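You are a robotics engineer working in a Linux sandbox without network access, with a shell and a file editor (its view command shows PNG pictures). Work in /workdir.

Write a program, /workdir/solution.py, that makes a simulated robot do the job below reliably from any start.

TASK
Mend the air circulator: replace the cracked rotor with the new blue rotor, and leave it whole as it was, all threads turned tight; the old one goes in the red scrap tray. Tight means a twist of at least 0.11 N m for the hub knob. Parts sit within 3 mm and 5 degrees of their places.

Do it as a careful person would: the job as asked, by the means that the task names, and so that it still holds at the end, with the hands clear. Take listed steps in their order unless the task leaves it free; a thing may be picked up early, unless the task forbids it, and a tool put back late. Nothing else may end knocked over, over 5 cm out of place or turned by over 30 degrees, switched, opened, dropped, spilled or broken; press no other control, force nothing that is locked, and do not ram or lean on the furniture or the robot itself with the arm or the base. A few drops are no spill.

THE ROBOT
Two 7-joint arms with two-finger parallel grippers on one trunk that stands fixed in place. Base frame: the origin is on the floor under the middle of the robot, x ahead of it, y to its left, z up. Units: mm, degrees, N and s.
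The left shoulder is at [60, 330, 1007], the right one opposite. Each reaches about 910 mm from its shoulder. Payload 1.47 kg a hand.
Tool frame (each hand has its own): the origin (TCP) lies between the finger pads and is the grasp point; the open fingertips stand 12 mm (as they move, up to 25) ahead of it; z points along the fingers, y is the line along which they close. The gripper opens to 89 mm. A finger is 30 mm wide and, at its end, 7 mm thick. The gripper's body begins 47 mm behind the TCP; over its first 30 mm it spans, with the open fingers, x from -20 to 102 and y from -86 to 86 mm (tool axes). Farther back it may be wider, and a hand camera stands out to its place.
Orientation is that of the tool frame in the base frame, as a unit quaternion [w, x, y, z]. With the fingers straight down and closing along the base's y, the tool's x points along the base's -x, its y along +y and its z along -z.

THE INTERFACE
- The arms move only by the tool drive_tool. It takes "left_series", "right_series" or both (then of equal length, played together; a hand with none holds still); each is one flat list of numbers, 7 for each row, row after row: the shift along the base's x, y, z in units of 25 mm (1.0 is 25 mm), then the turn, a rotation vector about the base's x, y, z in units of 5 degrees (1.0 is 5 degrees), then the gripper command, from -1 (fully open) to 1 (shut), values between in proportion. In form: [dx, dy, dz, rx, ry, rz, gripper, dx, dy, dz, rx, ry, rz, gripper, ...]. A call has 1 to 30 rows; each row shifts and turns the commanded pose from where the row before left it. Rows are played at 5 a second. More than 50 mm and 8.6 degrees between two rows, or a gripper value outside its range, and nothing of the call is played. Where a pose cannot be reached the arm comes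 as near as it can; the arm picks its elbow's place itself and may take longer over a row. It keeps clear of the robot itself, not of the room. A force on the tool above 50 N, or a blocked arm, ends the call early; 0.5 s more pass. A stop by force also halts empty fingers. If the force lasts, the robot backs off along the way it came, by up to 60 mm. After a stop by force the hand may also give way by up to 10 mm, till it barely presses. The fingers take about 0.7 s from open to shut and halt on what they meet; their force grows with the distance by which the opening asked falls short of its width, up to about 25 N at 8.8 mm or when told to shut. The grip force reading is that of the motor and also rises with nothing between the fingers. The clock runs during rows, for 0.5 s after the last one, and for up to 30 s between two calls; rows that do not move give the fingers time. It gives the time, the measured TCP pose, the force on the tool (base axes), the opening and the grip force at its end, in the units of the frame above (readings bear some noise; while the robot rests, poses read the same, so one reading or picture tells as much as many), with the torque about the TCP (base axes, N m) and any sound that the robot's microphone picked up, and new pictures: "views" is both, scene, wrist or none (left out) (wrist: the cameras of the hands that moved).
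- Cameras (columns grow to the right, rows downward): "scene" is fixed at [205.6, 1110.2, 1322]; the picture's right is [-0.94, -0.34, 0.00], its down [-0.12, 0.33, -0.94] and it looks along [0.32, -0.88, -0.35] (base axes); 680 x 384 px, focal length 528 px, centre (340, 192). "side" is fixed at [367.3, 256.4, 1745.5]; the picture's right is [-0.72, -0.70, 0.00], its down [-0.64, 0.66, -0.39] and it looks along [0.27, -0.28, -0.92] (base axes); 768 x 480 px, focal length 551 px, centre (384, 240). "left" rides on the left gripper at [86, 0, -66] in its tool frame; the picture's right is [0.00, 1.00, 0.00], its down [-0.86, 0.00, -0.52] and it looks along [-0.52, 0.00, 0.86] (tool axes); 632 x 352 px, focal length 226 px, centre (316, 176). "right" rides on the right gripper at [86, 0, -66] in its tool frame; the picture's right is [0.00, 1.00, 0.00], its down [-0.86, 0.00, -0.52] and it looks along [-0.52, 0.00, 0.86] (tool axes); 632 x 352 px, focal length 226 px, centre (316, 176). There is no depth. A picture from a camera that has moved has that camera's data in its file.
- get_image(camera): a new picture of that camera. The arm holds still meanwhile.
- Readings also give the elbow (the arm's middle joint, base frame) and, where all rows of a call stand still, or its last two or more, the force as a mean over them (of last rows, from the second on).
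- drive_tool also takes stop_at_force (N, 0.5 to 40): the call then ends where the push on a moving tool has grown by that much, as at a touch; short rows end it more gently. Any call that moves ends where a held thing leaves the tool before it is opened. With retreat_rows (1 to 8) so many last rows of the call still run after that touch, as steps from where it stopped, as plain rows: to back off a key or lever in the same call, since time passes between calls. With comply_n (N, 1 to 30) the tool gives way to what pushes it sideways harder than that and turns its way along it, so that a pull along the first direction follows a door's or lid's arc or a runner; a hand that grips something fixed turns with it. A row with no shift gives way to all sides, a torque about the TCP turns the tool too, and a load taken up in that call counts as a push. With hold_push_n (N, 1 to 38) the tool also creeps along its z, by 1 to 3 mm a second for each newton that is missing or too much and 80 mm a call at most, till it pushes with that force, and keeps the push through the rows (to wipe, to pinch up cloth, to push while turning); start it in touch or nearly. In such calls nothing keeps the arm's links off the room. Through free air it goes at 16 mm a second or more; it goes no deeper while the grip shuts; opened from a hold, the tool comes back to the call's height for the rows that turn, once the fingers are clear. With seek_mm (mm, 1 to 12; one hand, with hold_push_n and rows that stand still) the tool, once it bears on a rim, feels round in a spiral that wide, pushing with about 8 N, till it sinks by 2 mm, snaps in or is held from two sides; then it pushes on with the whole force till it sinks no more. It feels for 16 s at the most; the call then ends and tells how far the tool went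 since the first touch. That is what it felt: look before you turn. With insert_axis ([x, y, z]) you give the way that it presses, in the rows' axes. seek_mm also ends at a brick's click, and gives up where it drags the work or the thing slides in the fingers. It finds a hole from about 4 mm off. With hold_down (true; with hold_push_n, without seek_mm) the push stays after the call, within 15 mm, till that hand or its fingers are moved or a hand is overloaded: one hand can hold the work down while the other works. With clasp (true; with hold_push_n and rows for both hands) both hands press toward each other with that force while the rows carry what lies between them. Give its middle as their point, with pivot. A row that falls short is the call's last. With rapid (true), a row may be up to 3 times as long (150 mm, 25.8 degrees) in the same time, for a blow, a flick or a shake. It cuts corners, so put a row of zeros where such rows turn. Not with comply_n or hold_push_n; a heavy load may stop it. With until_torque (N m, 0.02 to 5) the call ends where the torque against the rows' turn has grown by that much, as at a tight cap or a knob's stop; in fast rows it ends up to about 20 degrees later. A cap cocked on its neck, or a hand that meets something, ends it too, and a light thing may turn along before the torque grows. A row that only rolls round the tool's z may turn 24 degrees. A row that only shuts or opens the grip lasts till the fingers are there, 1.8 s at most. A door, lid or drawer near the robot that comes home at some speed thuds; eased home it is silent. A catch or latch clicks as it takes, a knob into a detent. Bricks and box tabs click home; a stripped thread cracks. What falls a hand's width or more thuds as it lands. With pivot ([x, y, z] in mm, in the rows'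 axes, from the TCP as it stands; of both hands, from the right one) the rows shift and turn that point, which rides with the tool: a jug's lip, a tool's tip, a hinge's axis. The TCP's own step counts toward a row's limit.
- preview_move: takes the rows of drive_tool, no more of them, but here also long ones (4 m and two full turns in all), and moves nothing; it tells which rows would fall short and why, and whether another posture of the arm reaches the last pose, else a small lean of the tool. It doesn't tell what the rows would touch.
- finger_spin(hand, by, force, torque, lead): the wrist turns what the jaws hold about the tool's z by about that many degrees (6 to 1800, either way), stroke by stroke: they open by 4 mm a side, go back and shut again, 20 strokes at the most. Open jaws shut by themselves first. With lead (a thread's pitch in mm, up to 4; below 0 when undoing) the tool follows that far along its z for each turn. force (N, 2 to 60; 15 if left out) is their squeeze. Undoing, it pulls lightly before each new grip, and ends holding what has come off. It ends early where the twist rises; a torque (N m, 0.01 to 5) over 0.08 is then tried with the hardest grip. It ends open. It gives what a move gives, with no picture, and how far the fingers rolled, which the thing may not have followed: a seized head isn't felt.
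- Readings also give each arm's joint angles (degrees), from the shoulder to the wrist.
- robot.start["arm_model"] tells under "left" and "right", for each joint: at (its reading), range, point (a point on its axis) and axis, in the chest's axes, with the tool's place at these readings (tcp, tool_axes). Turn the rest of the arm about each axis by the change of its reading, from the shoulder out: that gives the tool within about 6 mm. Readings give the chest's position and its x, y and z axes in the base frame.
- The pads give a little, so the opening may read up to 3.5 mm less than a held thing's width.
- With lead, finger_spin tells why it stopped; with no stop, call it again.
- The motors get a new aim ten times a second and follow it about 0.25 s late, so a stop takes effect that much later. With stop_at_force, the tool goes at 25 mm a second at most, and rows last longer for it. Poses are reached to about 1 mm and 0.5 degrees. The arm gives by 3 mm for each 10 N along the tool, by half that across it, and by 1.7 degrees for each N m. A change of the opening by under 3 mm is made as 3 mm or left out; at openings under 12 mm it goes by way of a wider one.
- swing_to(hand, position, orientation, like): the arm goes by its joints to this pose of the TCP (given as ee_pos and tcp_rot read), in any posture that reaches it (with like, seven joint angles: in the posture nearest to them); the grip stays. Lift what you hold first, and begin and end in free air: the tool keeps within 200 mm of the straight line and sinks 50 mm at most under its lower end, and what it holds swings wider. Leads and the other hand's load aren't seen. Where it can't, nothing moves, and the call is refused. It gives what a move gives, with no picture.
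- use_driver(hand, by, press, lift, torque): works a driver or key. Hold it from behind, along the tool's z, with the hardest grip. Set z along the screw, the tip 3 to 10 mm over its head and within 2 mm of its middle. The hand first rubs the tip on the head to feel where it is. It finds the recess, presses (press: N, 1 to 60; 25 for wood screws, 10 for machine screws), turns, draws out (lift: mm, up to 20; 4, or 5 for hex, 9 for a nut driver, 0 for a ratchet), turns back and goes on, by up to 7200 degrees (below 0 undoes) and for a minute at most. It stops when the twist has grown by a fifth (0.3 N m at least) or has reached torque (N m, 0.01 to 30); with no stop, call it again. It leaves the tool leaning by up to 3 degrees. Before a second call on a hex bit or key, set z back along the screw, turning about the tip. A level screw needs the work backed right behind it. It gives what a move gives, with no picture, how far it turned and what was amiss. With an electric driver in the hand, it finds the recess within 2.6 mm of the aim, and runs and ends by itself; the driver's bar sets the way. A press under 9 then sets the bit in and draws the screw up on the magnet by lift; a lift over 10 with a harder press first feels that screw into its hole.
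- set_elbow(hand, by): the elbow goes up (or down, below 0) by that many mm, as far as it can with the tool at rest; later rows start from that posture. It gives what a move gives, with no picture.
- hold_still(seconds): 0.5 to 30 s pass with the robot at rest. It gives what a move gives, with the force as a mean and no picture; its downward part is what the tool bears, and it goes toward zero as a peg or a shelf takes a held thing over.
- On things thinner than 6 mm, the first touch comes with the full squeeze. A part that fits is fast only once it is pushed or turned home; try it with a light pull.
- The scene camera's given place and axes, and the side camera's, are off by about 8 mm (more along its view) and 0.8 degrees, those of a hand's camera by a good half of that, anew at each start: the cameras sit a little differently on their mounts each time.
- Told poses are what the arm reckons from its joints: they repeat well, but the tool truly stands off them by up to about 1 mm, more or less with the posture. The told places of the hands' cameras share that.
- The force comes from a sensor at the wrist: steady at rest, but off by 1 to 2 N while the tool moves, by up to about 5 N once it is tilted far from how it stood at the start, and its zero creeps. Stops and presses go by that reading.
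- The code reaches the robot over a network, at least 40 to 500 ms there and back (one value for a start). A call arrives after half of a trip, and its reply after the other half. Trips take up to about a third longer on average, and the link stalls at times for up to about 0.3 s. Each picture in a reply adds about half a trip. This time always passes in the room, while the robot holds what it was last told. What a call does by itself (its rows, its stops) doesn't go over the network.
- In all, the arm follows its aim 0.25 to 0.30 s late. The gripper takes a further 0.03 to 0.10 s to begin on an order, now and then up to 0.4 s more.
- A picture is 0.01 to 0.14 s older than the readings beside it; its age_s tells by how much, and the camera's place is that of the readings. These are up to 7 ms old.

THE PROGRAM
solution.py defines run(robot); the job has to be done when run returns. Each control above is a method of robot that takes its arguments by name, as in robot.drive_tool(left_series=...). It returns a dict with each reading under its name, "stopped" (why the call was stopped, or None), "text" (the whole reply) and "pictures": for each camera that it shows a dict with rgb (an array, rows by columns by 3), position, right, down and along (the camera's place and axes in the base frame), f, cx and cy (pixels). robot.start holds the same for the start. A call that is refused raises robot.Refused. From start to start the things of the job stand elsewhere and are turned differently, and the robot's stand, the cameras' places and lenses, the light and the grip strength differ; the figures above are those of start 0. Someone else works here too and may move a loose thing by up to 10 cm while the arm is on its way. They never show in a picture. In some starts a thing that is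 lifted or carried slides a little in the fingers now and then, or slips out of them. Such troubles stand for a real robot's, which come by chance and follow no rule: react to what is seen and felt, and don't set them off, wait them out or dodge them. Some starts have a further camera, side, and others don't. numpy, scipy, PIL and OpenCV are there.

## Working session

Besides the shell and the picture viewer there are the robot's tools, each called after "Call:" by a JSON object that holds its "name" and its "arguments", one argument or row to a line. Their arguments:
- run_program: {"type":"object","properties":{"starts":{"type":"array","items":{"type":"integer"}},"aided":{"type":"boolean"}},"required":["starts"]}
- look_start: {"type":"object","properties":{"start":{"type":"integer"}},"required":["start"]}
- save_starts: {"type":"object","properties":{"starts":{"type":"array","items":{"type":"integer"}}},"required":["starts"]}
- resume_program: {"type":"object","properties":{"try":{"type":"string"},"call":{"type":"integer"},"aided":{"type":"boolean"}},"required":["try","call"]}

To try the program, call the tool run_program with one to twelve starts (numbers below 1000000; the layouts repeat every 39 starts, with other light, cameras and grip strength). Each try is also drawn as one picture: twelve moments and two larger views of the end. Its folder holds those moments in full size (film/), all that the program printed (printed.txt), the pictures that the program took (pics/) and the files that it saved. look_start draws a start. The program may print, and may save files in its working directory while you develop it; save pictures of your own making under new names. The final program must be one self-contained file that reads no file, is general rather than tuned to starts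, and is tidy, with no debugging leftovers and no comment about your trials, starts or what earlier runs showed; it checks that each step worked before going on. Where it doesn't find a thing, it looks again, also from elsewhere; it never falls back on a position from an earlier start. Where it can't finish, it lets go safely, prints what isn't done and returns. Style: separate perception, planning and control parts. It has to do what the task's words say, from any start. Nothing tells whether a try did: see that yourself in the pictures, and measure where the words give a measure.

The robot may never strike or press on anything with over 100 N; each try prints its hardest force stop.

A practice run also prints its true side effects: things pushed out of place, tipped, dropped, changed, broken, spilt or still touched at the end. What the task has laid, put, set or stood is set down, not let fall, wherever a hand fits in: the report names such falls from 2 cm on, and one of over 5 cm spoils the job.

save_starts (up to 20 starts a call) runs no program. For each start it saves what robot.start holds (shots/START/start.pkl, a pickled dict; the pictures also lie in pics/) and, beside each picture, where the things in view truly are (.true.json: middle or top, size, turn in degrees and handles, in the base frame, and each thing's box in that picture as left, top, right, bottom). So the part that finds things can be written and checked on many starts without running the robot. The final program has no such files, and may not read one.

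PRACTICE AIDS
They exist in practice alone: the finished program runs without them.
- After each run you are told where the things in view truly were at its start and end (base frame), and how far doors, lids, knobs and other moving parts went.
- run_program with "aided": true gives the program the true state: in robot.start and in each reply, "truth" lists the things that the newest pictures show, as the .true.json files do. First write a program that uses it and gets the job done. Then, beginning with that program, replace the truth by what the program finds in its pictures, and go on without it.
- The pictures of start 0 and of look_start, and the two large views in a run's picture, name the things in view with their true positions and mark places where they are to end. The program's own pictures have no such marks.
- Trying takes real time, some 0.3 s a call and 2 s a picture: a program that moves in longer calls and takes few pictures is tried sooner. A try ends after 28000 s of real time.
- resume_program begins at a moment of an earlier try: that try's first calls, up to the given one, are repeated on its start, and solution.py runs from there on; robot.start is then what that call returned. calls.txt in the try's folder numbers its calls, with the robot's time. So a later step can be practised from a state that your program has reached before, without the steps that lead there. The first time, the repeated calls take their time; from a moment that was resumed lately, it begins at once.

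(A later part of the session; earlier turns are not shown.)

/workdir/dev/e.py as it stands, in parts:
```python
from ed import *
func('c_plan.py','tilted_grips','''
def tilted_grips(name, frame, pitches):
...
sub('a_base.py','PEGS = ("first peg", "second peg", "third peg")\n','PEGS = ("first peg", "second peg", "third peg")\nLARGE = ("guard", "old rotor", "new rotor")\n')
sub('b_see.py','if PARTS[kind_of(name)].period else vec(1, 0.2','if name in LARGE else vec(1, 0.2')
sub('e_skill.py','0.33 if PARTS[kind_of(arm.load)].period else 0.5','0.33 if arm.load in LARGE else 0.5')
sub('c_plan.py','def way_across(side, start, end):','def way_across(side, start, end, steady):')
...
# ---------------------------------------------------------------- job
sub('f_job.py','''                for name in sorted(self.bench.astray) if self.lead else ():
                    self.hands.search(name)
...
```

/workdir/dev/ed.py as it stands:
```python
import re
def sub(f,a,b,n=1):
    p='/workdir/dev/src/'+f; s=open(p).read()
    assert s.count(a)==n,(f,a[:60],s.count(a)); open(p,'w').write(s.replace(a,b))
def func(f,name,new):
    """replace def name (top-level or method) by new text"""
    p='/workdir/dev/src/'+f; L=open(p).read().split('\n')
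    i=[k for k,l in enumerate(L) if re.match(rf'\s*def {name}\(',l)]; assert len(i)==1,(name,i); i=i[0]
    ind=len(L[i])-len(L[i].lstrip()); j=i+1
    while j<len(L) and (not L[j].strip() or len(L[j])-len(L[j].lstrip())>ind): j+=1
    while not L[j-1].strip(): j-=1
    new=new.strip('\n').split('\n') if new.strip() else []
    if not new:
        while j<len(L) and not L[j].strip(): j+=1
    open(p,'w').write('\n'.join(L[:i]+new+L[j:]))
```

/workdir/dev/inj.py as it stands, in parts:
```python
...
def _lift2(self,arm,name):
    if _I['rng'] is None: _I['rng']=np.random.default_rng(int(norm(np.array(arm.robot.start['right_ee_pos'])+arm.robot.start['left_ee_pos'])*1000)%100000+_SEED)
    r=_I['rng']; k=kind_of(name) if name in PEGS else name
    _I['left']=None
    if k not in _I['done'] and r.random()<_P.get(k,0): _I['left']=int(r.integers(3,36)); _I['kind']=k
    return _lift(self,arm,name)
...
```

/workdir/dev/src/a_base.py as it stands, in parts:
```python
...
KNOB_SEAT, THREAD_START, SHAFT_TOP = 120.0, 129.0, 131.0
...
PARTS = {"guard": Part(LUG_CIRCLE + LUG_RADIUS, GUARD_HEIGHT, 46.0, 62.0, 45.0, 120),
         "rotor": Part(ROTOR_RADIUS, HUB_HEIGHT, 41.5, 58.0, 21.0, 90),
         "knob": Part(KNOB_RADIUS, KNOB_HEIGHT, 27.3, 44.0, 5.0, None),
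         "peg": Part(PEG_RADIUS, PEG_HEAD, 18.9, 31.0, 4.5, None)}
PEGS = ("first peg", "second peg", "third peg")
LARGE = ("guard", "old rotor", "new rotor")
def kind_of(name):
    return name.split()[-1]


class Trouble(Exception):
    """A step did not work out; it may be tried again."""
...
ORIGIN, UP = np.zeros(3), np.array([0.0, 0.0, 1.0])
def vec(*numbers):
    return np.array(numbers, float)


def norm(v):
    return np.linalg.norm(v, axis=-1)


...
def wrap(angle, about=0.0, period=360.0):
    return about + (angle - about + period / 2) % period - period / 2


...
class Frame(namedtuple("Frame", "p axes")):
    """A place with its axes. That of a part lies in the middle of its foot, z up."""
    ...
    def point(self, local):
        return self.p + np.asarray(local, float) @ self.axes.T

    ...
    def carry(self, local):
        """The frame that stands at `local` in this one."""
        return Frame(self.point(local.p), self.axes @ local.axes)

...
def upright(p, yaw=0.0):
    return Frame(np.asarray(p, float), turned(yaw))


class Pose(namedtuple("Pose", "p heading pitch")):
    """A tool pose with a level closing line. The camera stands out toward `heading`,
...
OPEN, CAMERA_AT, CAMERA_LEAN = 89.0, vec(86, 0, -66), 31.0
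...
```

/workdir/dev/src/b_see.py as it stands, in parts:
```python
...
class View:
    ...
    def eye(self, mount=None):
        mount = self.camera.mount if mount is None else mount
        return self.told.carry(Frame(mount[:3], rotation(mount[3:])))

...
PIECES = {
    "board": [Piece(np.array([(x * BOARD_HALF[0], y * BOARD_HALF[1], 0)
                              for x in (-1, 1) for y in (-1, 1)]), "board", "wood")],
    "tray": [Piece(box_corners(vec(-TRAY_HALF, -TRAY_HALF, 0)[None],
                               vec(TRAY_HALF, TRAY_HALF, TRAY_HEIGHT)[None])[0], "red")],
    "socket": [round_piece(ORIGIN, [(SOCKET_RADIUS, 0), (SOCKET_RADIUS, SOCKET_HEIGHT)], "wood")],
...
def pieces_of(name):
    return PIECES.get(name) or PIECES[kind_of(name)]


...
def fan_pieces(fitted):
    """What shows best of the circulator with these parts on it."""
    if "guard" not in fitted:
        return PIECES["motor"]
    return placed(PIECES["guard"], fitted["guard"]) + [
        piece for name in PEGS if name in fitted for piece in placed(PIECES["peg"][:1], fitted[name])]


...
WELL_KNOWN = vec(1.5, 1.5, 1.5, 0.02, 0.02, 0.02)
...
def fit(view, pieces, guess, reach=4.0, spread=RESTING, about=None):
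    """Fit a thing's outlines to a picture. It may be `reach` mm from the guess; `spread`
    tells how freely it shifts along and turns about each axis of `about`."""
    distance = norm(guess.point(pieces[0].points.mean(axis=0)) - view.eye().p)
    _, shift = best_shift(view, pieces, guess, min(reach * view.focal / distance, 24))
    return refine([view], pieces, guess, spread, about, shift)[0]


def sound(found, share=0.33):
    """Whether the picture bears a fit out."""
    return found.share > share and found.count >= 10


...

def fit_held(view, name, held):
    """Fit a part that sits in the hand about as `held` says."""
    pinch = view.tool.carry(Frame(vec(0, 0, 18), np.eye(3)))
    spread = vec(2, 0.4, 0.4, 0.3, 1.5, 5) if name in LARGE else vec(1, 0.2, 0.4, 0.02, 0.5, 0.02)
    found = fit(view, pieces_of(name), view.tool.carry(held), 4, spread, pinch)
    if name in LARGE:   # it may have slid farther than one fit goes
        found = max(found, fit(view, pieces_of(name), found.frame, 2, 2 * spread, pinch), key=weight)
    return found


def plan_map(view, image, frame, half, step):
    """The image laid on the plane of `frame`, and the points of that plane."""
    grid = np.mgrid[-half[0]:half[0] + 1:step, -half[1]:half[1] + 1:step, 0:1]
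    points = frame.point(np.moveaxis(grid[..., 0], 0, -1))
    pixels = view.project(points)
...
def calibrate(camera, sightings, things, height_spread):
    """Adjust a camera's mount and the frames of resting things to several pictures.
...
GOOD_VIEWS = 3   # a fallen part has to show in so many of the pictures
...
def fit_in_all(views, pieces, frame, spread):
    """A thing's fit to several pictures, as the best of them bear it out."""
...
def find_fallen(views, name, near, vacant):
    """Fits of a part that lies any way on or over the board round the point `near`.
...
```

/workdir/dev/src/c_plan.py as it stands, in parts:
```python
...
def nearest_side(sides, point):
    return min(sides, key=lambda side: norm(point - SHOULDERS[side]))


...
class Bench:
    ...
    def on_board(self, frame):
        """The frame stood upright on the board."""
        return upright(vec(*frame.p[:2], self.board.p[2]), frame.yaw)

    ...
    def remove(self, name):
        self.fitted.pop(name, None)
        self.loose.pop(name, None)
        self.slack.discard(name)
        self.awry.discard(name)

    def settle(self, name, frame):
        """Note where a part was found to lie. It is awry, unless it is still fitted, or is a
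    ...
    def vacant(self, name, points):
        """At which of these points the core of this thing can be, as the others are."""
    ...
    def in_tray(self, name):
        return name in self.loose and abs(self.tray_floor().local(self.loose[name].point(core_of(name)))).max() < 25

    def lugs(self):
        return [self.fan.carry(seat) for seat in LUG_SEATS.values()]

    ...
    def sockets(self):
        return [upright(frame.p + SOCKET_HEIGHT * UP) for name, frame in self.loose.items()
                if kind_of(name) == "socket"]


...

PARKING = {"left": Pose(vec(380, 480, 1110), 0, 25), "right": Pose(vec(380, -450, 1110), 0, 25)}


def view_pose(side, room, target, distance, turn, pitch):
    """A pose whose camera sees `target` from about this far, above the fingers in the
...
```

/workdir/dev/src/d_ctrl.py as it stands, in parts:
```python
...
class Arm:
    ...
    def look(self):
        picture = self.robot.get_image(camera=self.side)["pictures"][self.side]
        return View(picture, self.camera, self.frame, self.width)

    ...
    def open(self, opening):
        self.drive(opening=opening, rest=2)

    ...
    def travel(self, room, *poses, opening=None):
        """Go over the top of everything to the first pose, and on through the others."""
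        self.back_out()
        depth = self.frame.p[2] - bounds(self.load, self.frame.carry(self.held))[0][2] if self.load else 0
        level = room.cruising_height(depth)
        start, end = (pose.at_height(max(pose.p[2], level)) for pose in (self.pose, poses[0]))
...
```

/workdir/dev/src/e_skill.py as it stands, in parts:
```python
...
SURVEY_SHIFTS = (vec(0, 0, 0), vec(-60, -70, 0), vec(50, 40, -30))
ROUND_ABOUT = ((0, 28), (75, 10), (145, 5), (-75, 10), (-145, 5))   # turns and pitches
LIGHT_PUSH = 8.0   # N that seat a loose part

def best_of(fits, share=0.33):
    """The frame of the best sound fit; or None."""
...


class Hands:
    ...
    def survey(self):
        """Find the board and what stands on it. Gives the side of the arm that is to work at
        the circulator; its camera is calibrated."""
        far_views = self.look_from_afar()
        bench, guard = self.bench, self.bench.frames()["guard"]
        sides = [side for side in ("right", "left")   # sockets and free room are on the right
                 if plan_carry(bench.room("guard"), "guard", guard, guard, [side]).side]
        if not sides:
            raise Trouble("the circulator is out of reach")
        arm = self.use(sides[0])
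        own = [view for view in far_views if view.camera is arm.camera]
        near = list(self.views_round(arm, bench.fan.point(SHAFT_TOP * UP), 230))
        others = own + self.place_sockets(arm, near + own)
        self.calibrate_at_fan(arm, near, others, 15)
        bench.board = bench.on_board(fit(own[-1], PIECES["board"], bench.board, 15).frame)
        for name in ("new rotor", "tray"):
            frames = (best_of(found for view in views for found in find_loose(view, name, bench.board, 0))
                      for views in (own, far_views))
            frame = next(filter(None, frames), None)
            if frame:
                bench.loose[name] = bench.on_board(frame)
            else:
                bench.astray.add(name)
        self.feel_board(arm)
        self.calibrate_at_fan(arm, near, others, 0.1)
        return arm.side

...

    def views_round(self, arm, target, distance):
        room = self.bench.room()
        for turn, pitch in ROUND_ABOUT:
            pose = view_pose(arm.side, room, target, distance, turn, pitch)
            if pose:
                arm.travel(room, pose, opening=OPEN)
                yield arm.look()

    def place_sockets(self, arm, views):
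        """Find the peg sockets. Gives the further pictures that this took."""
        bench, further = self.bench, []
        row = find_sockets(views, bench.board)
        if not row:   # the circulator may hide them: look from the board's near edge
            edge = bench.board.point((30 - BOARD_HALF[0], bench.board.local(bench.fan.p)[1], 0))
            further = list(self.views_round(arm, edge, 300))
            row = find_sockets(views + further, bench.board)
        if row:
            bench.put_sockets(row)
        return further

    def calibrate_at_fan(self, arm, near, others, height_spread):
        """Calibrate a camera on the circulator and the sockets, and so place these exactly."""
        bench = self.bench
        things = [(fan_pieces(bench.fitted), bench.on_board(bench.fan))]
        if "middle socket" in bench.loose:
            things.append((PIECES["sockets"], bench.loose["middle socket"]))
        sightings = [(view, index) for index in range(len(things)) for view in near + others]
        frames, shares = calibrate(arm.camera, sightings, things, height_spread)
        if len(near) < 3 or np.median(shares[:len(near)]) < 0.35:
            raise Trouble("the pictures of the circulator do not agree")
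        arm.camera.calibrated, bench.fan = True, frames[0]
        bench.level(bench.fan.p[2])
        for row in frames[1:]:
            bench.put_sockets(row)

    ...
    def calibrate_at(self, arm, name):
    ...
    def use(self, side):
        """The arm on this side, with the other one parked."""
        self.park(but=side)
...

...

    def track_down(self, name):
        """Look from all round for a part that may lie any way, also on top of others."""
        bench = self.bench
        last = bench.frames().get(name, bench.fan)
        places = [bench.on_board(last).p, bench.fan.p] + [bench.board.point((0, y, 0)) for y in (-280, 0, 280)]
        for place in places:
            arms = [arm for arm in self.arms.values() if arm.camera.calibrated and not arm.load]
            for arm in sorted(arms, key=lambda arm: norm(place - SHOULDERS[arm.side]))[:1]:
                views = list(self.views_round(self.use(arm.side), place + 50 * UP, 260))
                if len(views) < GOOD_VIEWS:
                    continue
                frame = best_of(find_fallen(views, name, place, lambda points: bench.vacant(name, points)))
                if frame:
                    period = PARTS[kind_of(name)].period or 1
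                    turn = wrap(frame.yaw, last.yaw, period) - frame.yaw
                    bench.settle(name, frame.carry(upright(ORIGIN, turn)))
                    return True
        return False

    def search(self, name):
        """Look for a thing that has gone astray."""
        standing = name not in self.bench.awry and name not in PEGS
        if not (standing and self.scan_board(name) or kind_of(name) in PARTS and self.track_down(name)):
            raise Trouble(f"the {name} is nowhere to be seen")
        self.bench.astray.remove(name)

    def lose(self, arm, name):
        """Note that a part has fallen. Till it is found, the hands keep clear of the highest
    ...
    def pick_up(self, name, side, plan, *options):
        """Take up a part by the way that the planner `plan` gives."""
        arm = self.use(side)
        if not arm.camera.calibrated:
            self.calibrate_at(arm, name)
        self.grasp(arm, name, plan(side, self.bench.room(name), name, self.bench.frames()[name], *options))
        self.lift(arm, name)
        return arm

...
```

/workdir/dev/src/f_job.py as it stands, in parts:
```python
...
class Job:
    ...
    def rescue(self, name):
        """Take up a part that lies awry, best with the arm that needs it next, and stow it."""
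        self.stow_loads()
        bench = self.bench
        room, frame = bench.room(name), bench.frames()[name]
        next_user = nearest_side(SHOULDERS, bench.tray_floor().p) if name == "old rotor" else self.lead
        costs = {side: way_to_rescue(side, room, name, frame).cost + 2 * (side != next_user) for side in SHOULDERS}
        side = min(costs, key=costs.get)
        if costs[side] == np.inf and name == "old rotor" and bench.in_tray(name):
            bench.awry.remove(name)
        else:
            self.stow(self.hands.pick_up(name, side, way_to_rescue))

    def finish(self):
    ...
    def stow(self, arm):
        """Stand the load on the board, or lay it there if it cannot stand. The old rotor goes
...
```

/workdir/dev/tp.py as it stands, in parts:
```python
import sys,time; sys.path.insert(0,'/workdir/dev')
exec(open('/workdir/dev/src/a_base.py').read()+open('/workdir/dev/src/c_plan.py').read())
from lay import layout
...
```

```bash
cd /workdir/dev; cp -r src src_bak_0430; cat > e1.py <<'EOF'
from ed import *
func('e_skill.py','views_round','''
    def views_round(self, arm, target, distance):
        """Pictures of a point from all round; none, if the arm cannot get enough of them."""
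        room, views = self.bench.room(), []
        for pose in poses_round(arm.side, room, target, distance):
            self.use(arm.side).travel(room, pose, opening=OPEN)
            views.append(arm.look())
        return views
''')
sub('e_skill.py','''        near = list(self.views_round(arm, bench.fan.point(SHAFT_TOP * UP), 230))
''','''        near = self.views_round(arm, bench.fan.point(SHAFT_TOP * UP), 230)
        if not near:
            raise Trouble("the camera cannot get round the circulator")
''')
sub('e_skill.py','further = list(self.views_round(arm, edge, 300))','further = self.views_round(arm, edge, 300)')
sub('e_skill.py','if len(near) < 3 or np.median(shares[:len(near)]) < 0.35:','if np.median(shares[:len(near)]) < 0.35:')
sub('e_skill.py','''ROUND_ABOUT = ((0, 28), (75, 10), (145, 5), (-75, 10), (-145, 5))   # turns and pitches
''','')
func('e_skill.py','calibrate_at','''
    def calibrate_near(self, arm, wanted):
        """Calibrate the second camera on a large thing that stands properly, as near as can
        be to the part that is wanted."""
        bench, frames = self.bench, self.bench.frames()
        names = [name for name in LARGE if name not in bench.awry and (name in bench.loose or name == wanted)]
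        for name in sorted(names, key=lambda name: norm(frames[name].p - frames[wanted].p)) + ["motor"]:
            pieces = fan_pieces(bench.fitted) if name == "motor" else pieces_of(name)
            views = self.views_round(arm, frames[name].point((SHAFT_TOP if name == "motor" else 25) * UP), 190)
            if views:
                break
        else:
            raise Trouble(f"the {arm.side} camera has nothing to be calibrated on")
        (frame,), shares = calibrate(arm.camera, [(view, 0) for view in views], [(pieces, frames[name])], 0.3)
        if np.median(shares) < 0.35:
            arm.camera.mount = np.zeros(6)
            bench.astray.add(name)
            raise Trouble(f"the pictures of the {name} do not agree")
        arm.camera.calibrated = True
        if name in bench.loose:
            bench.loose[name] = frame
''')
sub('e_skill.py','self.calibrate_at(arm, name)','self.calibrate_near(arm, name)')
func('e_skill.py','track_down','''
    def recognise(self, views, name, place):
        """Where the pictures show a part that may lie any way round `place`; or None."""
        bench = self.bench
        seats = bench.empty(bench.sockets() + bench.lugs(), but=name) if name in PEGS else []
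        seated = best_of((fit_in_all(views, PIECES["peg"][:1], seat, WELL_KNOWN) for seat in seats), 0.5)
        return seated or best_of(find_fallen(views, name, place, lambda points: bench.vacant(name, points)),
                                 0.38 if name in LARGE else 0.5)

    def track_down(self, name):
        """Look from all round for a part that may lie any way, also on top of others."""
        bench = self.bench
        last = bench.frames().get(name, bench.fan)
        places = [bench.on_board(last).p, bench.fan.p] + [bench.board.point((0, y, 0)) for y in (-280, 0, 280)]
        for place in places:
            sides = [side for side, arm in self.arms.items() if arm.camera.calibrated and not arm.load]
            views = sides and self.views_round(self.arms[nearest_side(sides, place)], place + 50 * UP, 260)
            frame = views and self.recognise(views, name, place)
            if frame:
                turn = wrap(frame.yaw, last.yaw, PARTS[kind_of(name)].period or 1) - frame.yaw
                bench.settle(name, frame.carry(upright(ORIGIN, turn)))
                return True
        return False
''')
func('e_skill.py','search','''
    def search(self, name):
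        """Look for a thing that has gone astray: standing on the board, or lying any way."""
        searches = [self.scan_board] * (name not in PEGS) + [self.track_down] * (kind_of(name) in PARTS)
        if not any(search(name) for search in (reversed(searches) if name in self.bench.awry else searches)):
            raise Trouble(f"the {name} is nowhere to be seen")
        self.bench.astray.remove(name)
''')
func('c_plan.py','empty','''
    def empty(self, seats, but=None):
        """Those of these seats that have no peg in them, but maybe the one named."""
        pegs = [frame.p for name, frame in self.frames().items() if name in PEGS and name != but]
        return [seat for seat in seats if all(norm(seat.p - peg) > 8 for peg in pegs)]
''')
s=open('src/c_plan.py').read().rstrip('\n')
s=s.replace('''PARKING = {"left": Pose(vec(380, 480, 1110), 0, 25), "right": Pose(vec(380, -450, 1110), 0, 25)}
''','''PARKING = {"left": Pose(vec(380, 480, 1110), 0, 25), "right": Pose(vec(380, -450, 1110), 0, 25)}
ROUND_ABOUT = ((0, 28), (75, 10), (145, 5), (-75, 10), (-145, 5))   # turns and pitches
''')
s+='''


def poses_round(side, room, target, distance):
    """Poses that see `target` from all round; none, if there are too few of them."""
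    poses = list(filter(None, (view_pose(side, room, target, distance, *way) for way in ROUND_ABOUT)))
    return poses if len(poses) >= GOOD_VIEWS else []
'''
open('src/c_plan.py','w').write(s)
func('b_see.py','fit_held','''
def fit_held(view, name, held):
    """Fit a part that sits in the hand about as `held` says, or has slid out a little."""
    pieces, pinch = pieces_of(name), view.tool.carry(Frame(vec(0, 0, 18), np.eye(3)))
    spread = vec(2, 0.4, 0.4, 0.3, 1.5, 5) if name in LARGE else vec(1, 0.2, 0.4, 0.02, 0.5, 0.02)
    fits = []
    for slid in (0,) if name in PEGS else (0, 4, 8):
        fits.append(fit(view, pieces, view.tool.carry(held._replace(p=held.p + slid * UP)), 4, spread, pinch))
        if name in LARGE:   # it may have twisted farther than one fit goes
            fits.append(fit(view, pieces, fits[-1].frame, 2, 2 * spread, pinch))
        if sound(max(fits, key=weight), 0.5):
            break
    return max(fits, key=weight)
''')
sub('f_job.py','''        if costs[side] == np.inf and name == "old rotor" and bench.in_tray(name):
            bench.awry.remove(name)
        else:
            self.stow(self.hands.pick_up(name, side, way_to_rescue))
''','''        if costs[side] < np.inf:
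            self.stow(self.hands.pick_up(name, side, way_to_rescue))
        elif name == "old rotor" and bench.in_tray(name):
            bench.awry.remove(name)
        else:
            bench.astray.add(name)
            raise Trouble(f"no hand can get at the {name} as it lies")
''')
EOF
python e1.py; cat mock.py | head -150; grep -n "held" runs 2>/dev/null | head -1; grep -h "fit_held" ../runs/031_*/log.txt | awk '{print $3,$4,$5,$6}' | sed 's/fit_held<see_held//' | awk '{split($NF,a,"/"); }1' | head -50
```

```text
# kinematic stand-in for the robot, to try the planner on every layout
from data import *
import data,builtins
from tp2 import bench
G=data.__dict__
class V:
    def __init__(s,tool): s.tool=tool
    def cover(s,p): pass
G['fit']=lambda view,pieces,guess,*a,**k: Fit(guess,1,100)
ST={}
class FR:
    class Refused(Exception): pass
    start=None
def setup(s,B=None):
    log=[]; 
    def init(self,robot,side):
        self.side=side; self.camera=Camera(); self.camera.calibrated=True; self.load=self.held=self.way=None; self.opening=self._w=OPEN; self.aim=PARKING[side].frame; self.pose=unwound(side,PARKING[side]); self.heard=''; self.reply={'text':''}
    Arm.__init__=init; Arm.frame=property(lambda s:s.aim); Arm.width=property(lambda s:s._w); Arm.look=lambda s:V(s.frame)
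    def drive(self,poses=(),opening=None,rest=0,pace=35.,**o):
        if opening is not None:
            self.opening=opening; self._w=opening if opening else PARTS[kind_of(ST['name'])].width
        f=sys._getframe(1); c=f.f_code.co_name
        if c=='lower' and f.f_back.f_code.co_name!='lift': poses=[poses[-1].raised(8)]
        if c=='insert': poses=[poses[-1].raised(4)]
        if o.get('hold_push_n',0)>10: self.heard='snap'
        for p in poses:
            p=unwound(self.side,p)
            room=J.bench.room()
            for sh in np.linspace(0,1,6)[1:] if norm(p.p-self.pose.p)>60 else [1]:
                q=self.pose.toward(p,sh); e=strain(self.side,q)
                if e==np.inf: log.append(f'!reach[{self.side[0]} {f.f_back.f_code.co_name} {q.p.round()} {q.heading:.0f} {q.pitch:.0f} {np.round(posture(self.side,q))}]'); break
                if c=='move' and f.f_back.f_code.co_name=='travel' and room.gap(q,self._w)<-1: log.append(f'!gap[{f.f_back.f_back.f_code.co_name} {room.gap(q,self._w):.0f}]'); break
            self.pose=p; self.aim=p.frame
        return c in("lower","insert","tug")
    Arm.drive=drive; Arm.adopt=lambda s:None
    def spin(s,by,**o): s.pose=s.pose.raised(-8*np.sign(by)); s.aim=s.pose.frame; return "come off rose to the torque",2160*np.sign(by)
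    Arm.spin=spin
    def grasp(self,arm,name,way):
        ST['name']=name
        if way.grip: log.append(f'{name.split()[0][:3]}:{arm.side[0]}{way.grip.pitch:.0f}/{way.cost:.1f}')
        return _g(self,arm,name,way)
    Hands.grasp=grasp
    def arrive(self,arm,way):
        if way.grip: log.append('>'+{'stand_in_socket':'S','lay_down':'BED','line_up':'F'}.get(sys._getframe(1).f_code.co_name,str(J.bench.board.local(way.grip.p)[:2].round().astype(int)).replace('[ ','[').replace('  ',' ').replace(' ',','))+f'{way.cost:.1f}')
        return _a(self,arm,way)
    Hands.arrive=arrive
    def search(self,name): self.bench.astray.remove(name); self.bench.awry.discard(name)
    Hands.search=search
    def survey(self): self.bench=B or bench(s); return 'right'
    Hands.survey=survey
    J=Job(FR); return J,log
_g,_a=Hands.grasp,Hands.arrive
def go(s,B=None,hook=None):
    t=time.time(); J,log=setup(s,B); G['print']=lambda *a:log.append('!!'+a[0]); G['TRIES']=2; ok=True
    for title,step in J.steps():
        if hook: hook(J,title)
        if not J.attempt(title,step): ok=False; break
    return ok,f'{s} '+' '.join(log)+f' {time.time()-t:.0f}s'
if __name__=='__main__':
    from multiprocessing import Pool
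    for ok,t in Pool(2).imap(go,eval(sys.argv[1])):
        if len(sys.argv)<3 or not ok or '!' in t or 'BED' in t: builtins.print(t)
peg  0.44/18 moved
peg  0.51/21 moved
peg  0.28/13 moved
guard  0.65/243 moved
guard  0.64/242 moved
knob  0.47/19 moved
peg  0.36/16 moved
peg  0.27/12 moved
peg  0.23/9 moved
guard  0.64/236 moved
guard  0.64/237 moved
knob  0.46/17 moved
old rotor  0.64/301
old rotor  0.64/302
new rotor  0.50/216
new rotor  0.51/219
knob  0.59/22 moved
guard  0.59/218 moved
guard  0.57/212 moved
peg  0.50/21 moved
peg  0.17/7 moved
peg  0.29/13 moved
peg  0.25/10 moved
peg  0.07/3 moved
peg  0.24/11 moved
guard  0.53/186 moved
guard  0.55/191 moved
knob  0.86/31 moved
old rotor  0.59/294
old rotor  0.58/293
new rotor  0.55/236
new rotor  0.55/237
knob  0.55/21 moved
guard  0.45/172 moved
guard  0.51/192 moved
peg  0.59/26 moved
peg  0.09/4 moved
peg  0.33/13 moved
peg  0.32/15 moved
peg  0.51/23 moved
peg  0.46/22 moved
guard  0.61/238 moved
guard  0.61/237 moved
knob  0.55/21 moved
old rotor  0.60/287
old rotor  0.60/287
new rotor  0.57/271
new rotor  0.57/268
knob  0.55/21 moved
guard  0.59/229 moved
```

```bash
cd /workdir/dev; export OMP_NUM_THREADS=1 OPENBLAS_NUM_THREADS=1; python - <<'EOF'
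from ed import *
sub('b_see.py','if sound(max(fits, key=weight), 0.5):','if sound(max(fits, key=weight)):')
EOF
cat build.sh; head -20 data.py; sed -i "s/^_SEED=0.*/_SEED=0; _P={'guard':.7,'old rotor':.6,'new rotor':.4}/; s/r.integers(3,36)/r.integers(3,22)/" inj.py; cd ..; sh dev/build.sh; cd dev; timeout 500 python mock.py '[0,7,8,13]'
```

```text
cd /workdir; cat dev/src/[a-z]_*.py "$@" > solution.py
import pickle,glob,sys,time
sys.path.insert(0,'/workdir/dev')
exec(''.join(open(f).read() for f in sorted(glob.glob('/workdir/dev/src/[a-z]_*.py'))))
np.set_printoptions(precision=2,suppress=True,linewidth=170)
S22=[46,47,54,57,61,67,75,79,95,98,118,130]
def load(run): return {d['name']:d for d in pickle.load(open(f'/workdir/runs/{run}/snaps.pkl','rb'))}
def truth(L):
    t={x['name']:x for d in L.values() for x in d['truth']}; sc=t['scrap']; a=sc['yaw']+90
    f=lambda n: upright(vec(*t[n]['centre'][:2],742),t[n]['yaw']+90)
    return dict(fan=f('cracked rotor'),new=f('new blue rotor'),board=upright(vec(*sc['top'][:2],742)-70*bearing(a)-335*bearing(a+90),a),tray=vec(*sc['top'][:2],742))
def views(L):
    cams={'left':Camera(),'right':Camera()}
    return cams,{n:View(d,cams[d['side']],Frame(*d['tool']),d['width']) for n,d in L.items()}
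def draw(v,items,S=4,half=(120,80),c=None,tag=''):
    c=v.project(items[0][1].point(items[0][0][0].points.mean(0))) if c is None else c
    x0=int(np.clip(c[0]-half[0],0,632-2*half[0])); y0=int(np.clip(c[1]-half[1],0,352-2*half[1]))
    im=cv2.resize(v.rgb[y0:y0+2*half[1],x0:x0+2*half[0],::-1].astype(np.uint8),None,fx=S,fy=S,interpolation=cv2.INTER_CUBIC)
    px=lambda q:(int((q[0]-x0+.5)*S),int((q[1]-y0+.5)*S))
    for pieces,fr in items:
        for p in pieces:
0 fir:r20/0.0 >S0.1 sec:r-10/0.1 >S0.0 thi:r-10/0.0 >S0.0 gua:r0/0.1 >[-14,-335]0.1 kno:r0/0.0 >[0,63]0.2 old:r0/0.0 >[-115,,16]0.0 new:r0/0.0 >F0.0 kno:r0/0.2 >F0.0 gua:r0/0.1 >F0.1 thi:r-10/0.0 >F0.0 sec:r-10/0.0 >F0.1 fir:r20/0.1 >F0.0 old:l8/0.1 >[69,335]0.0 21s
7 sec:r-42/0.0 >S0.6 fir:r-42/0.0 >S0.4 thi:r-17/0.3 >BED0.8 gua:r0/0.0 >[71,76]0.0 kno:r0/0.0 >[115,-79]0.1 old:l0/0.0 >[73,334]0.2 new:r0/0.4 >F0.0 kno:r0/0.1 >F0.0 gua:r0/0.0 >F0.0 thi:r60/0.6 >F0.0 thi:r-10/0.0 >F0.3 fir:r-42/0.4 >F0.0 sec:r-42/0.6 >F0.0 24s
8 fir:r20/1.6 >S0.1 sec:r20/1.0 >S0.1 thi:r0/0.0 >S0.0 gua:r14/0.0 >[,13,-290]0.1 kno:r0/1.0 >[-69,-190]0.1 old:l14/0.4 >[69,335]0.0 new:r14/0.4 >F0.0 kno:r0/0.1 >F1.1 gua:r14/0.1 >F0.0 thi:r0/0.0 >F0.0 sec:r20/0.1 >F1.0 fir:r20/0.1 >F1.6 30s
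13 thi:r-42/0.1 >S0.4 sec:r-42/0.1 >S0.3 fir:r0/0.2 >BED0.6 gua:r8/0.1 >[,70,-365]0.4 kno:r0/0.0 >[46,-63]0.1 old:r0/0.0 >[-69,,0]0.0 new:r8/0.0 >F0.1 kno:r0/0.1 >F0.0 gua:r8/0.4 >F0.1 fir:r60/0.4 >F0.1 fir:r0/0.1 >F0.2 sec:r-42/0.3 >F0.1 thi:r-42/0.4 >F0.1 old:l0/0.0 >[71,334]0.1 27s
```

```bash
cd /workdir; sh dev/build.sh dev/dbg.py dev/inj.py; tail -3 solution.py
```

```text
    return _call3(self,name,**k)
Arm.call=_call4
_SEED=0; _P={'guard':.7,'old rotor':.6,'new rotor':.4}
```

Call:
{"name": "run_program", "arguments": {
  "starts": [200,201,202,203,204,205,206,207,208,209,210,211],
  "aided": true
}}

```text
start 200: the program ran to its end; ended at 1033 s after 302 calls; force stops 0; side effects: none; picture: runs/033_start200/film.png
truly, at the start (base frame, mm): circulator motor middle [663.0, -185.0, 807.0], turned -112.0 degrees; new blue rotor middle [565.0, 99.0, 757.0], turned 78.0 degrees; wire guard middle [663.0, -185.0, 878.0], turned -112.0 degrees; hub knob middle [650.0, -180.0, 873.0], turned -112.0 degrees; guard peg middle [746.0, -219.0, 858.0], turned -112.0 degrees; guard peg middle [636.0, -77.0, 858.0], turned -112.0 degrees; guard peg middle [568.0, -244.0, 858.0], turned -112.0 degrees; cracked rotor middle [650.0, -180.0, 847.0], turned -112.0 degrees; scrap top [753.0, 221.0, 746.0], turned -90.0 degrees
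truly, at the end (base frame, mm): circulator motor middle [662.0, -187.0, 807.0], turned -111.0 degrees; new blue rotor middle [649.0, -182.0, 847.0], turned 69.0 degrees; wire guard middle [662.0, -187.0, 878.0], turned -110.0 degrees; hub knob middle [649.0, -182.0, 873.0], turned 3.0 degrees; guard peg middle [746.0, -218.0, 858.0], turned -114.0 degrees; guard peg middle [632.0, -79.0, 858.0], turned -110.0 degrees; guard peg middle [568.0, -248.0, 858.0], turned -112.0 degrees; cracked rotor middle [753.0, 220.0, 761.0], turned -122.0 degrees; scrap top [753.0, 221.0, 746.0], turned -90.0 degrees
take off the guard: the right hand lost what it held
take off the old rotor: the right hand lost what it held
The circulator is mended.

start 201: the program ran to its end; ended at 1164 s after 375 calls; force stops 0; side effects: none; picture: runs/033_start201/film.png
truly, at the start (base frame, mm): circulator motor middle [494.0, -146.0, 807.0], turned -43.0 degrees; new blue rotor middle [414.0, 114.0, 757.0], turned -90.0 degrees; wire guard middle [494.0, -146.0, 878.0], turned -43.0 degrees; hub knob middle [484.0, -156.0, 873.0], turned -43.0 degrees; guard peg middle [555.0, -80.0, 858.0], turned -43.0 degrees; guard peg middle [383.0, -133.0, 858.0], turned -43.0 degrees; guard peg middle [515.0, -255.0, 858.0], turned -43.0 degrees; cracked rotor middle [484.0, -156.0, 847.0], turned -43.0 degrees; scrap top [565.0, 278.0, 746.0], turned -90.0 degrees; blue job board middle [497.0, -58.0, 743.0], turned -90.0 degrees; red scrap tray middle [565.0, 278.0, 758.0], turned -90.0 degrees
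truly, at the end (base frame, mm): circulator motor middle [494.0, -144.0, 807.0], turned -42.0 degrees; new blue rotor middle [485.0, -154.0, 847.0], turned -131.0 degrees; wire guard middle [494.0, -144.0, 878.0], turned -42.0 degrees; hub knob middle [484.0, -155.0, 873.0], turned -35.0 degrees; guard peg middle [554.0, -78.0, 858.0], turned -30.0 degrees; guard peg middle [383.0, -133.0, 858.0], turned -41.0 degrees; guard peg middle [516.0, -253.0, 858.0], turned -42.0 degrees; cracked rotor middle [565.0, 277.0, 761.0], turned 155.0 degrees; scrap top [565.0, 278.0, 746.0], turned -90.0 degrees
take off the old rotor: the left hand lost what it held
fit the new rotor: the right hand lost what it held
fit the guard: the right hand lost what it held
The circulator is mended.

start 202: the program ran to its end; ended at 1084 s after 342 calls; force stops 0; side effects: none; picture: runs/033_start202/film.png
truly, at the start (base frame, mm): circulator motor middle [370.0, -202.0, 807.0], turned -133.0 degrees; new blue rotor middle [266.0, 163.0, 757.0], turned 1.0 degrees; wire guard middle [370.0, -202.0, 878.0], turned -133.0 degrees; hub knob middle [360.0, -192.0, 873.0], turned -133.0 degrees; guard peg middle [436.0, -263.0, 858.0], turned -133.0 degrees; guard peg middle [383.0, -91.0, 858.0], turned -133.0 degrees; guard peg middle [260.0, -223.0, 858.0], turned -133.0 degrees; cracked rotor middle [360.0, -192.0, 847.0], turned -133.0 degrees; scrap top [454.0, 298.0, 746.0], turned -90.0 degrees; blue job board middle [381.0, -36.0, 743.0], turned -90.0 degrees; circulator leaflet middle [672.0, -130.0, 863.0], turned -87.0 degrees; red scrap tray middle [454.0, 298.0, 758.0], turned -90.0 degrees
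truly, at the end (base frame, mm): circulator motor middle [370.0, -200.0, 807.0], turned -134.0 degrees; new blue rotor middle [360.0, -190.0, 847.0], turned -44.0 degrees; wire guard middle [370.0, -200.0, 878.0], turned -134.0 degrees; hub knob middle [360.0, -190.0, 873.0], turned 29.0 degrees; guard peg middle [434.0, -263.0, 859.0], turned -135.0 degrees; guard peg middle [385.0, -89.0, 858.0], turned -134.0 degrees; guard peg middle [260.0, -219.0, 858.0], turned -123.0 degrees; cracked rotor middle [454.0, 299.0, 761.0], turned -135.0 degrees; scrap top [454.0, 298.0, 746.0], turned -90.0 degrees; red scrap tray middle [454.0, 298.0, 758.0], turned -90.0 degrees
take off the guard: the right hand lost what it held
take off the old rotor: the left hand lost what it held
The circulator is mended.

start 203: the program ran to its end; ended at 2111 s after 681 calls; force stops 0; side effects: none; picture: runs/033_start203/film.png
truly, at the start (base frame, mm): circulator motor middle [705.0, -54.0, 807.0], turned -111.0 degrees; new blue rotor middle [618.0, 162.0, 757.0], turned -90.0 degrees; wire guard middle [705.0, -54.0, 878.0], turned -111.0 degrees; hub knob middle [692.0, -49.0, 873.0], turned -111.0 degrees; guard peg middle [790.0, -87.0, 858.0], turned -111.0 degrees; guard peg middle [676.0, 54.0, 858.0], turned -111.0 degrees; guard peg middle [612.0, -115.0, 858.0], turned -111.0 degrees; cracked rotor middle [692.0, -49.0, 847.0], turned -111.0 degrees; scrap top [770.0, 325.0, 746.0], turned -90.0 degrees
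truly, at the end (base frame, mm): circulator motor middle [706.0, -54.0, 807.0], turned -111.0 degrees; new blue rotor middle [618.0, 162.0, 757.0], turned -90.0 degrees; wire guard middle [716.0, -304.0, 770.0], turned -111.0 degrees; hub knob middle [611.0, -215.0, 753.0], turned -135.0 degrees; guard peg middle [565.0, -159.0, 760.0], turned 9.0 degrees; guard peg middle [566.0, -260.0, 760.0], turned -100.0 degrees; guard peg middle [565.0, -209.0, 760.0], turned -129.0 degrees; cracked rotor middle [747.0, 63.0, 801.0], turned -59.0 degrees; scrap top [770.0, 325.0, 746.0], turned -90.0 degrees
take off the old rotor: the left hand lost what it held
take off the old rotor: the old rotor is nowhere to be seen
take off the old rotor: the right arm does not get to its pose
take off the old rotor: the old rotor is nowhere to be seen
take off the old rotor: the right arm does not get to its pose
take off the old rotor: the old rotor is nowhere to be seen
take off the old rotor: the old rotor is nowhere to be seen
take off the old rotor: the old rotor is nowhere to be seen
Not done: take off the old rotor; fit the new rotor; screw the knob tight; fit the guard; press the pegs home; put the old rotor in the scrap tray

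start 204: the program ran to its end; ended at 689 s after 211 calls; force stops 0; side effects: wf worn was dropped, not set down; picture: runs/033_start204/film.png
truly, at the start (base frame, mm): circulator motor middle [581.0, -177.0, 807.0], turned -107.0 degrees; new blue rotor middle [509.0, 76.0, 757.0], turned -88.0 degrees; wire guard middle [581.0, -177.0, 878.0], turned -107.0 degrees; hub knob middle [568.0, -173.0, 873.0], turned -107.0 degrees; guard peg middle [667.0, -204.0, 858.0], turned -107.0 degrees; guard peg middle [545.0, -71.0, 858.0], turned -107.0 degrees; guard peg middle [492.0, -244.0, 858.0], turned -107.0 degrees; cracked rotor middle [568.0, -173.0, 847.0], turned -107.0 degrees; scrap top [709.0, 240.0, 746.0], turned -91.0 degrees; blue job board middle [634.0, -94.0, 743.0], turned -91.0 degrees
truly, at the end (base frame, mm): circulator motor middle [580.0, -177.0, 807.0], turned -107.0 degrees; new blue rotor middle [509.0, 76.0, 757.0], turned -88.0 degrees; wire guard middle [714.0, -373.0, 770.0], turned -107.0 degrees; hub knob middle [636.0, -14.0, 753.0], turned -94.0 degrees; guard peg middle [495.0, -342.0, 760.0], turned -96.0 degrees; guard peg middle [496.0, -241.0, 760.0], turned 51.0 degrees; guard peg middle [496.0, -291.0, 760.0], turned 142.0 degrees; cracked rotor middle [644.0, 24.0, 761.0], turned 2.0 degrees; scrap top [709.0, 240.0, 746.0], turned -91.0 degrees
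take off the old rotor: the left hand lost what it held
take off the old rotor: no hand can get at the old rotor as it lies
take off the old rotor: no hand can get at the old rotor as it lies
take off the old rotor: no hand can get at the old rotor as it lies
take off the old rotor: no hand can get at the old rotor as it lies
take off the old rotor: no hand can get at the old rotor as it lies
take off the old rotor: no hand can get at the old rotor as it lies
take off the old rotor: no hand can get at the old rotor as it lies
Not done: take off the old rotor; fit the new rotor; screw the knob tight; fit the guard; press the pegs home; put the old rotor in the scrap tray

start 205: the program ran to its end; ended at 1052 s after 356 calls; force stops 0; side effects: none; picture: runs/033_start205/film.png
truly, at the start (base frame, mm): circulator motor middle [657.0, -258.0, 807.0], turned -84.0 degrees; new blue rotor middle [500.0, 168.0, 757.0], turned 28.0 degrees; wire guard middle [657.0, -258.0, 878.0], turned -84.0 degrees; hub knob middle [643.0, -260.0, 873.0], turned -84.0 degrees; guard peg middle [747.0, -249.0, 858.0], turned -84.0 degrees; guard peg middle [582.0, -176.0, 858.0], turned -84.0 degrees; guard peg middle [601.0, -355.0, 858.0], turned -84.0 degrees; cracked rotor middle [643.0, -260.0, 847.0], turned -84.0 degrees; scrap top [708.0, 255.0, 746.0], turned -89.0 degrees; blue job board middle [642.0, -81.0, 743.0], turned -89.0 degrees
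truly, at the end (base frame, mm): circulator motor middle [656.0, -259.0, 807.0], turned -85.0 degrees; new blue rotor middle [643.0, -260.0, 847.0], turned 5.0 degrees; wire guard middle [656.0, -259.0, 878.0], turned -85.0 degrees; hub knob middle [642.0, -260.0, 873.0], turned 102.0 degrees; guard peg middle [746.0, -252.0, 858.0], turned -86.0 degrees; guard peg middle [583.0, -174.0, 858.0], turned 105.0 degrees; guard peg middle [598.0, -354.0, 858.0], turned -72.0 degrees; cracked rotor middle [710.0, 254.0, 761.0], turned -25.0 degrees; scrap top [708.0, 255.0, 746.0], turned -89.0 degrees
take off the guard: the right hand lost what it held
take off the old rotor: the right hand lost what it held
fit the guard: the right hand lost what it held
The circulator is mended.

start 206: the program ran to its end; ended at 807 s after 250 calls; force stops 0; side effects: none; picture: runs/033_start206/film.png
truly, at the start (base frame, mm): circulator motor middle [587.0, -117.0, 807.0], turned -99.0 degrees; new blue rotor middle [512.0, 177.0, 757.0], turned -3.0 degrees; wire guard middle [587.0, -117.0, 878.0], turned -99.0 degrees; hub knob middle [573.0, -115.0, 873.0], turned -99.0 degrees; guard peg middle [676.0, -131.0, 858.0], turned -99.0 degrees; guard peg middle [536.0, -17.0, 858.0], turned -99.0 degrees; guard peg middle [508.0, -195.0, 858.0], turned -99.0 degrees; cracked rotor middle [573.0, -115.0, 847.0], turned -99.0 degrees; scrap top [715.0, 249.0, 746.0], turned -91.0 degrees
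truly, at the end (base frame, mm): circulator motor middle [587.0, -117.0, 807.0], turned -99.0 degrees; new blue rotor middle [623.0, 78.0, 757.0], turned -60.0 degrees; wire guard middle [662.0, -344.0, 770.0], turned -88.0 degrees; hub knob middle [596.0, 43.0, 753.0], turned -90.0 degrees; guard peg middle [498.0, -281.0, 760.0], turned -81.0 degrees; guard peg middle [499.0, -231.0, 760.0], turned 81.0 degrees; guard peg middle [496.0, -331.0, 760.0], turned -144.0 degrees; cracked rotor middle [717.0, 249.0, 761.0], turned -54.0 degrees; scrap top [715.0, 249.0, 746.0], turned -91.0 degrees
take off the guard: the right hand lost what it held
fit the new rotor: the right hand lost what it held
fit the new rotor: no hand can get at the new rotor as it lies
fit the new rotor: no hand can get at the new rotor as it lies
fit the new rotor: no hand can get at the new rotor as it lies
fit the new rotor: no hand can get at the new rotor as it lies
fit the new rotor: no hand can get at the new rotor as it lies
fit the new rotor: no hand can get at the new rotor as it lies
fit the new rotor: no hand can get at the new rotor as it lies
Not done: fit the new rotor; screw the knob tight; fit the guard; press the pegs home; put the old rotor in the scrap tray

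start 207: the program ran to its end; ended at 934 s after 275 calls; force stops 0; side effects: none; picture: runs/033_start207/film.png
truly, at the start (base frame, mm): circulator motor middle [555.0, -106.0, 807.0], turned -124.0 degrees; new blue rotor middle [462.0, 177.0, 757.0], turned -24.0 degrees; wire guard middle [555.0, -106.0, 878.0], turned -124.0 degrees; hub knob middle [543.0, -98.0, 873.0], turned -124.0 degrees; guard peg middle [629.0, -157.0, 858.0], turned -124.0 degrees; guard peg middle [551.0, 6.0, 858.0], turned -124.0 degrees; guard peg middle [450.0, -143.0, 858.0], turned -124.0 degrees; cracked rotor middle [543.0, -98.0, 847.0], turned -124.0 degrees; scrap top [661.0, 319.0, 746.0], turned -91.0 degrees; blue job board middle [586.0, -15.0, 743.0], turned -91.0 degrees; red scrap tray middle [661.0, 319.0, 758.0], turned -91.0 degrees
truly, at the end (base frame, mm): circulator motor middle [555.0, -107.0, 807.0], turned -125.0 degrees; new blue rotor middle [544.0, -98.0, 847.0], turned -35.0 degrees; wire guard middle [556.0, -107.0, 878.0], turned -125.0 degrees; hub knob middle [544.0, -99.0, 873.0], turned -136.0 degrees; guard peg middle [629.0, -158.0, 858.0], turned -119.0 degrees; guard peg middle [553.0, 5.0, 858.0], turned -129.0 degrees; guard peg middle [450.0, -143.0, 858.0], turned -122.0 degrees; cracked rotor middle [662.0, 318.0, 761.0], turned -80.0 degrees; scrap top [661.0, 319.0, 746.0], turned -91.0 degrees
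take off the guard: the right hand lost what it held
The circulator is mended.

start 208: the program ran to its end; ended at 1204 s after 399 calls; force stops 0; side effects: none; picture: runs/033_start208/film.png
truly, at the start (base frame, mm): circulator motor middle [613.0, -233.0, 807.0], turned -77.0 degrees; new blue rotor middle [501.0, 183.0, 757.0], turned 66.0 degrees; wire guard middle [613.0, -233.0, 878.0], turned -77.0 degrees; hub knob middle [599.0, -236.0, 873.0], turned -77.0 degrees; guard peg middle [700.0, -212.0, 858.0], turned -77.0 degrees; guard peg middle [528.0, -161.0, 858.0], turned -77.0 degrees; guard peg middle [569.0, -336.0, 858.0], turned -77.0 degrees; cracked rotor middle [599.0, -236.0, 847.0], turned -77.0 degrees; scrap top [703.0, 297.0, 746.0], turned -90.0 degrees
truly, at the end (base frame, mm): circulator motor middle [610.0, -233.0, 807.0], turned -75.0 degrees; new blue rotor middle [597.0, -236.0, 847.0], turned -75.0 degrees; wire guard middle [610.0, -233.0, 878.0], turned -75.0 degrees; hub knob middle [597.0, -236.0, 873.0], turned -88.0 degrees; guard peg middle [697.0, -210.0, 858.0], turned 82.0 degrees; guard peg middle [523.0, -162.0, 858.0], turned -74.0 degrees; guard peg middle [569.0, -337.0, 859.0], turned -71.0 degrees; cracked rotor middle [704.0, 297.0, 761.0], turned -31.0 degrees; scrap top [703.0, 298.0, 746.0], turned -90.0 degrees
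take off the guard: the right hand lost what it held
fit the new rotor: the right hand lost what it held
fit the new rotor: the right hand lost what it held
fit the new rotor: the new rotor does not come to stand
The circulator is mended.

start 209: the program ran to its end; ended at 1080 s after 314 calls; force stops 0; side effects: none; picture: runs/033_start209/film.png
truly, at the start (base frame, mm): circulator motor middle [591.0, -115.0, 807.0], turned -95.0 degrees; new blue rotor middle [466.0, 221.0, 757.0], turned 110.0 degrees; wire guard middle [591.0, -115.0, 878.0], turned -95.0 degrees; hub knob middle [577.0, -113.0, 873.0], turned -95.0 degrees; guard peg middle [681.0, -123.0, 858.0], turned -95.0 degrees; guard peg middle [534.0, -19.0, 858.0], turned -95.0 degrees; guard peg middle [517.0, -198.0, 858.0], turned -95.0 degrees; cracked rotor middle [577.0, -113.0, 847.0], turned -95.0 degrees; scrap top [665.0, 293.0, 746.0], turned -91.0 degrees
truly, at the end (base frame, mm): circulator motor middle [590.0, -115.0, 807.0], turned -95.0 degrees; new blue rotor middle [577.0, -113.0, 847.0], turned 84.0 degrees; wire guard middle [591.0, -114.0, 878.0], turned -95.0 degrees; hub knob middle [577.0, -113.0, 873.0], turned -104.0 degrees; guard peg middle [680.0, -123.0, 858.0], turned -98.0 degrees; guard peg middle [533.0, -19.0, 858.0], turned -97.0 degrees; guard peg middle [516.0, -198.0, 858.0], turned -91.0 degrees; cracked rotor middle [665.0, 292.0, 761.0], turned -109.0 degrees; scrap top [665.0, 293.0, 746.0], turned -91.0 degrees
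take off the guard: the right hand lost what it held
take off the old rotor: the left hand lost what it held
The circulator is mended.

start 210: the program ran to its end; ended at 562 s after 230 calls; force stops 0; side effects: none; picture: runs/033_start210/film.png
truly, at the start (base frame, mm): circulator motor middle [657.0, -255.0, 807.0], turned -94.0 degrees; new blue rotor middle [616.0, 113.0, 757.0], turned -90.0 degrees; wire guard middle [657.0, -255.0, 878.0], turned -94.0 degrees; hub knob middle [643.0, -254.0, 873.0], turned -94.0 degrees; guard peg middle [746.0, -261.0, 858.0], turned -94.0 degrees; guard peg middle [597.0, -161.0, 858.0], turned -94.0 degrees; guard peg middle [585.0, -341.0, 858.0], turned -94.0 degrees; cracked rotor middle [643.0, -254.0, 847.0], turned -94.0 degrees; scrap top [768.0, 276.0, 746.0], turned -90.0 degrees
truly, at the end (base frame, mm): circulator motor middle [657.0, -255.0, 807.0], turned -93.0 degrees; new blue rotor middle [616.0, 113.0, 757.0], turned -90.0 degrees; wire guard middle [600.0, -586.0, 758.0], turned 87.0 degrees; hub knob middle [643.0, -254.0, 873.0], turned -93.0 degrees; guard peg middle [585.0, -422.0, 752.0], turned 155.0 degrees; guard peg middle [563.0, -208.0, 760.0], turned -53.0 degrees; guard peg middle [563.0, -309.0, 760.0], turned -126.0 degrees; cracked rotor middle [642.0, -254.0, 847.0], turned -93.0 degrees; scrap top [768.0, 276.0, 746.0], turned -90.0 degrees
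truly, parts that move: brown carton back bottom flap turns from 90 (shut) to 0 (open) degrees: 0 at the start, 0 to 0 on the way, 0 at the end
take off the guard: the right hand lost what it held
take off the guard: the fingers have not got the guard
take off the guard: the fingers have not got the guard
take off the guard: the fingers have not got the guard
take off the guard: the fingers have not got the guard
take off the guard: the fingers have not got the guard
take off the guard: the fingers have not got the guard
take off the guard: the fingers have not got the guard
Not done: take off the guard; unscrew the knob; take off the old rotor; fit the new rotor; screw the knob tight; fit the guard; press the pegs home; put the old rotor in the scrap tray

start 211: the program ran to its end; ended at 1009 s after 329 calls; force stops 0; side effects: none; picture: runs/033_start211/film.png
truly, at the start (base frame, mm): circulator motor middle [593.0, -49.0, 807.0], turned -60.0 degrees; new blue rotor middle [507.0, 194.0, 757.0], turned -91.0 degrees; wire guard middle [593.0, -49.0, 878.0], turned -60.0 degrees; hub knob middle [581.0, -56.0, 873.0], turned -60.0 degrees; guard peg middle [671.0, -4.0, 858.0], turned -60.0 degrees; guard peg middle [491.0, -5.0, 858.0], turned -60.0 degrees; guard peg middle [581.0, -160.0, 858.0], turned -60.0 degrees; cracked rotor middle [581.0, -56.0, 847.0], turned -60.0 degrees; scrap top [661.0, 355.0, 746.0], turned -91.0 degrees
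truly, at the end (base frame, mm): circulator motor middle [593.0, -53.0, 807.0], turned -63.0 degrees; new blue rotor middle [581.0, -58.0, 847.0], turned -152.0 degrees; wire guard middle [593.0, -53.0, 878.0], turned -63.0 degrees; hub knob middle [581.0, -59.0, 873.0], turned 118.0 degrees; guard peg middle [674.0, -12.0, 862.0], turned -58.0 degrees; guard peg middle [494.0, -2.0, 858.0], turned -60.0 degrees; guard peg middle [575.0, -163.0, 858.0], turned -57.0 degrees; cracked rotor middle [662.0, 354.0, 761.0], turned -30.0 degrees; scrap top [662.0, 355.0, 746.0], turned -91.0 degrees
take off the guard: the right hand lost what it held
fit the new rotor: the right hand lost what it held
The circulator is mended.
```

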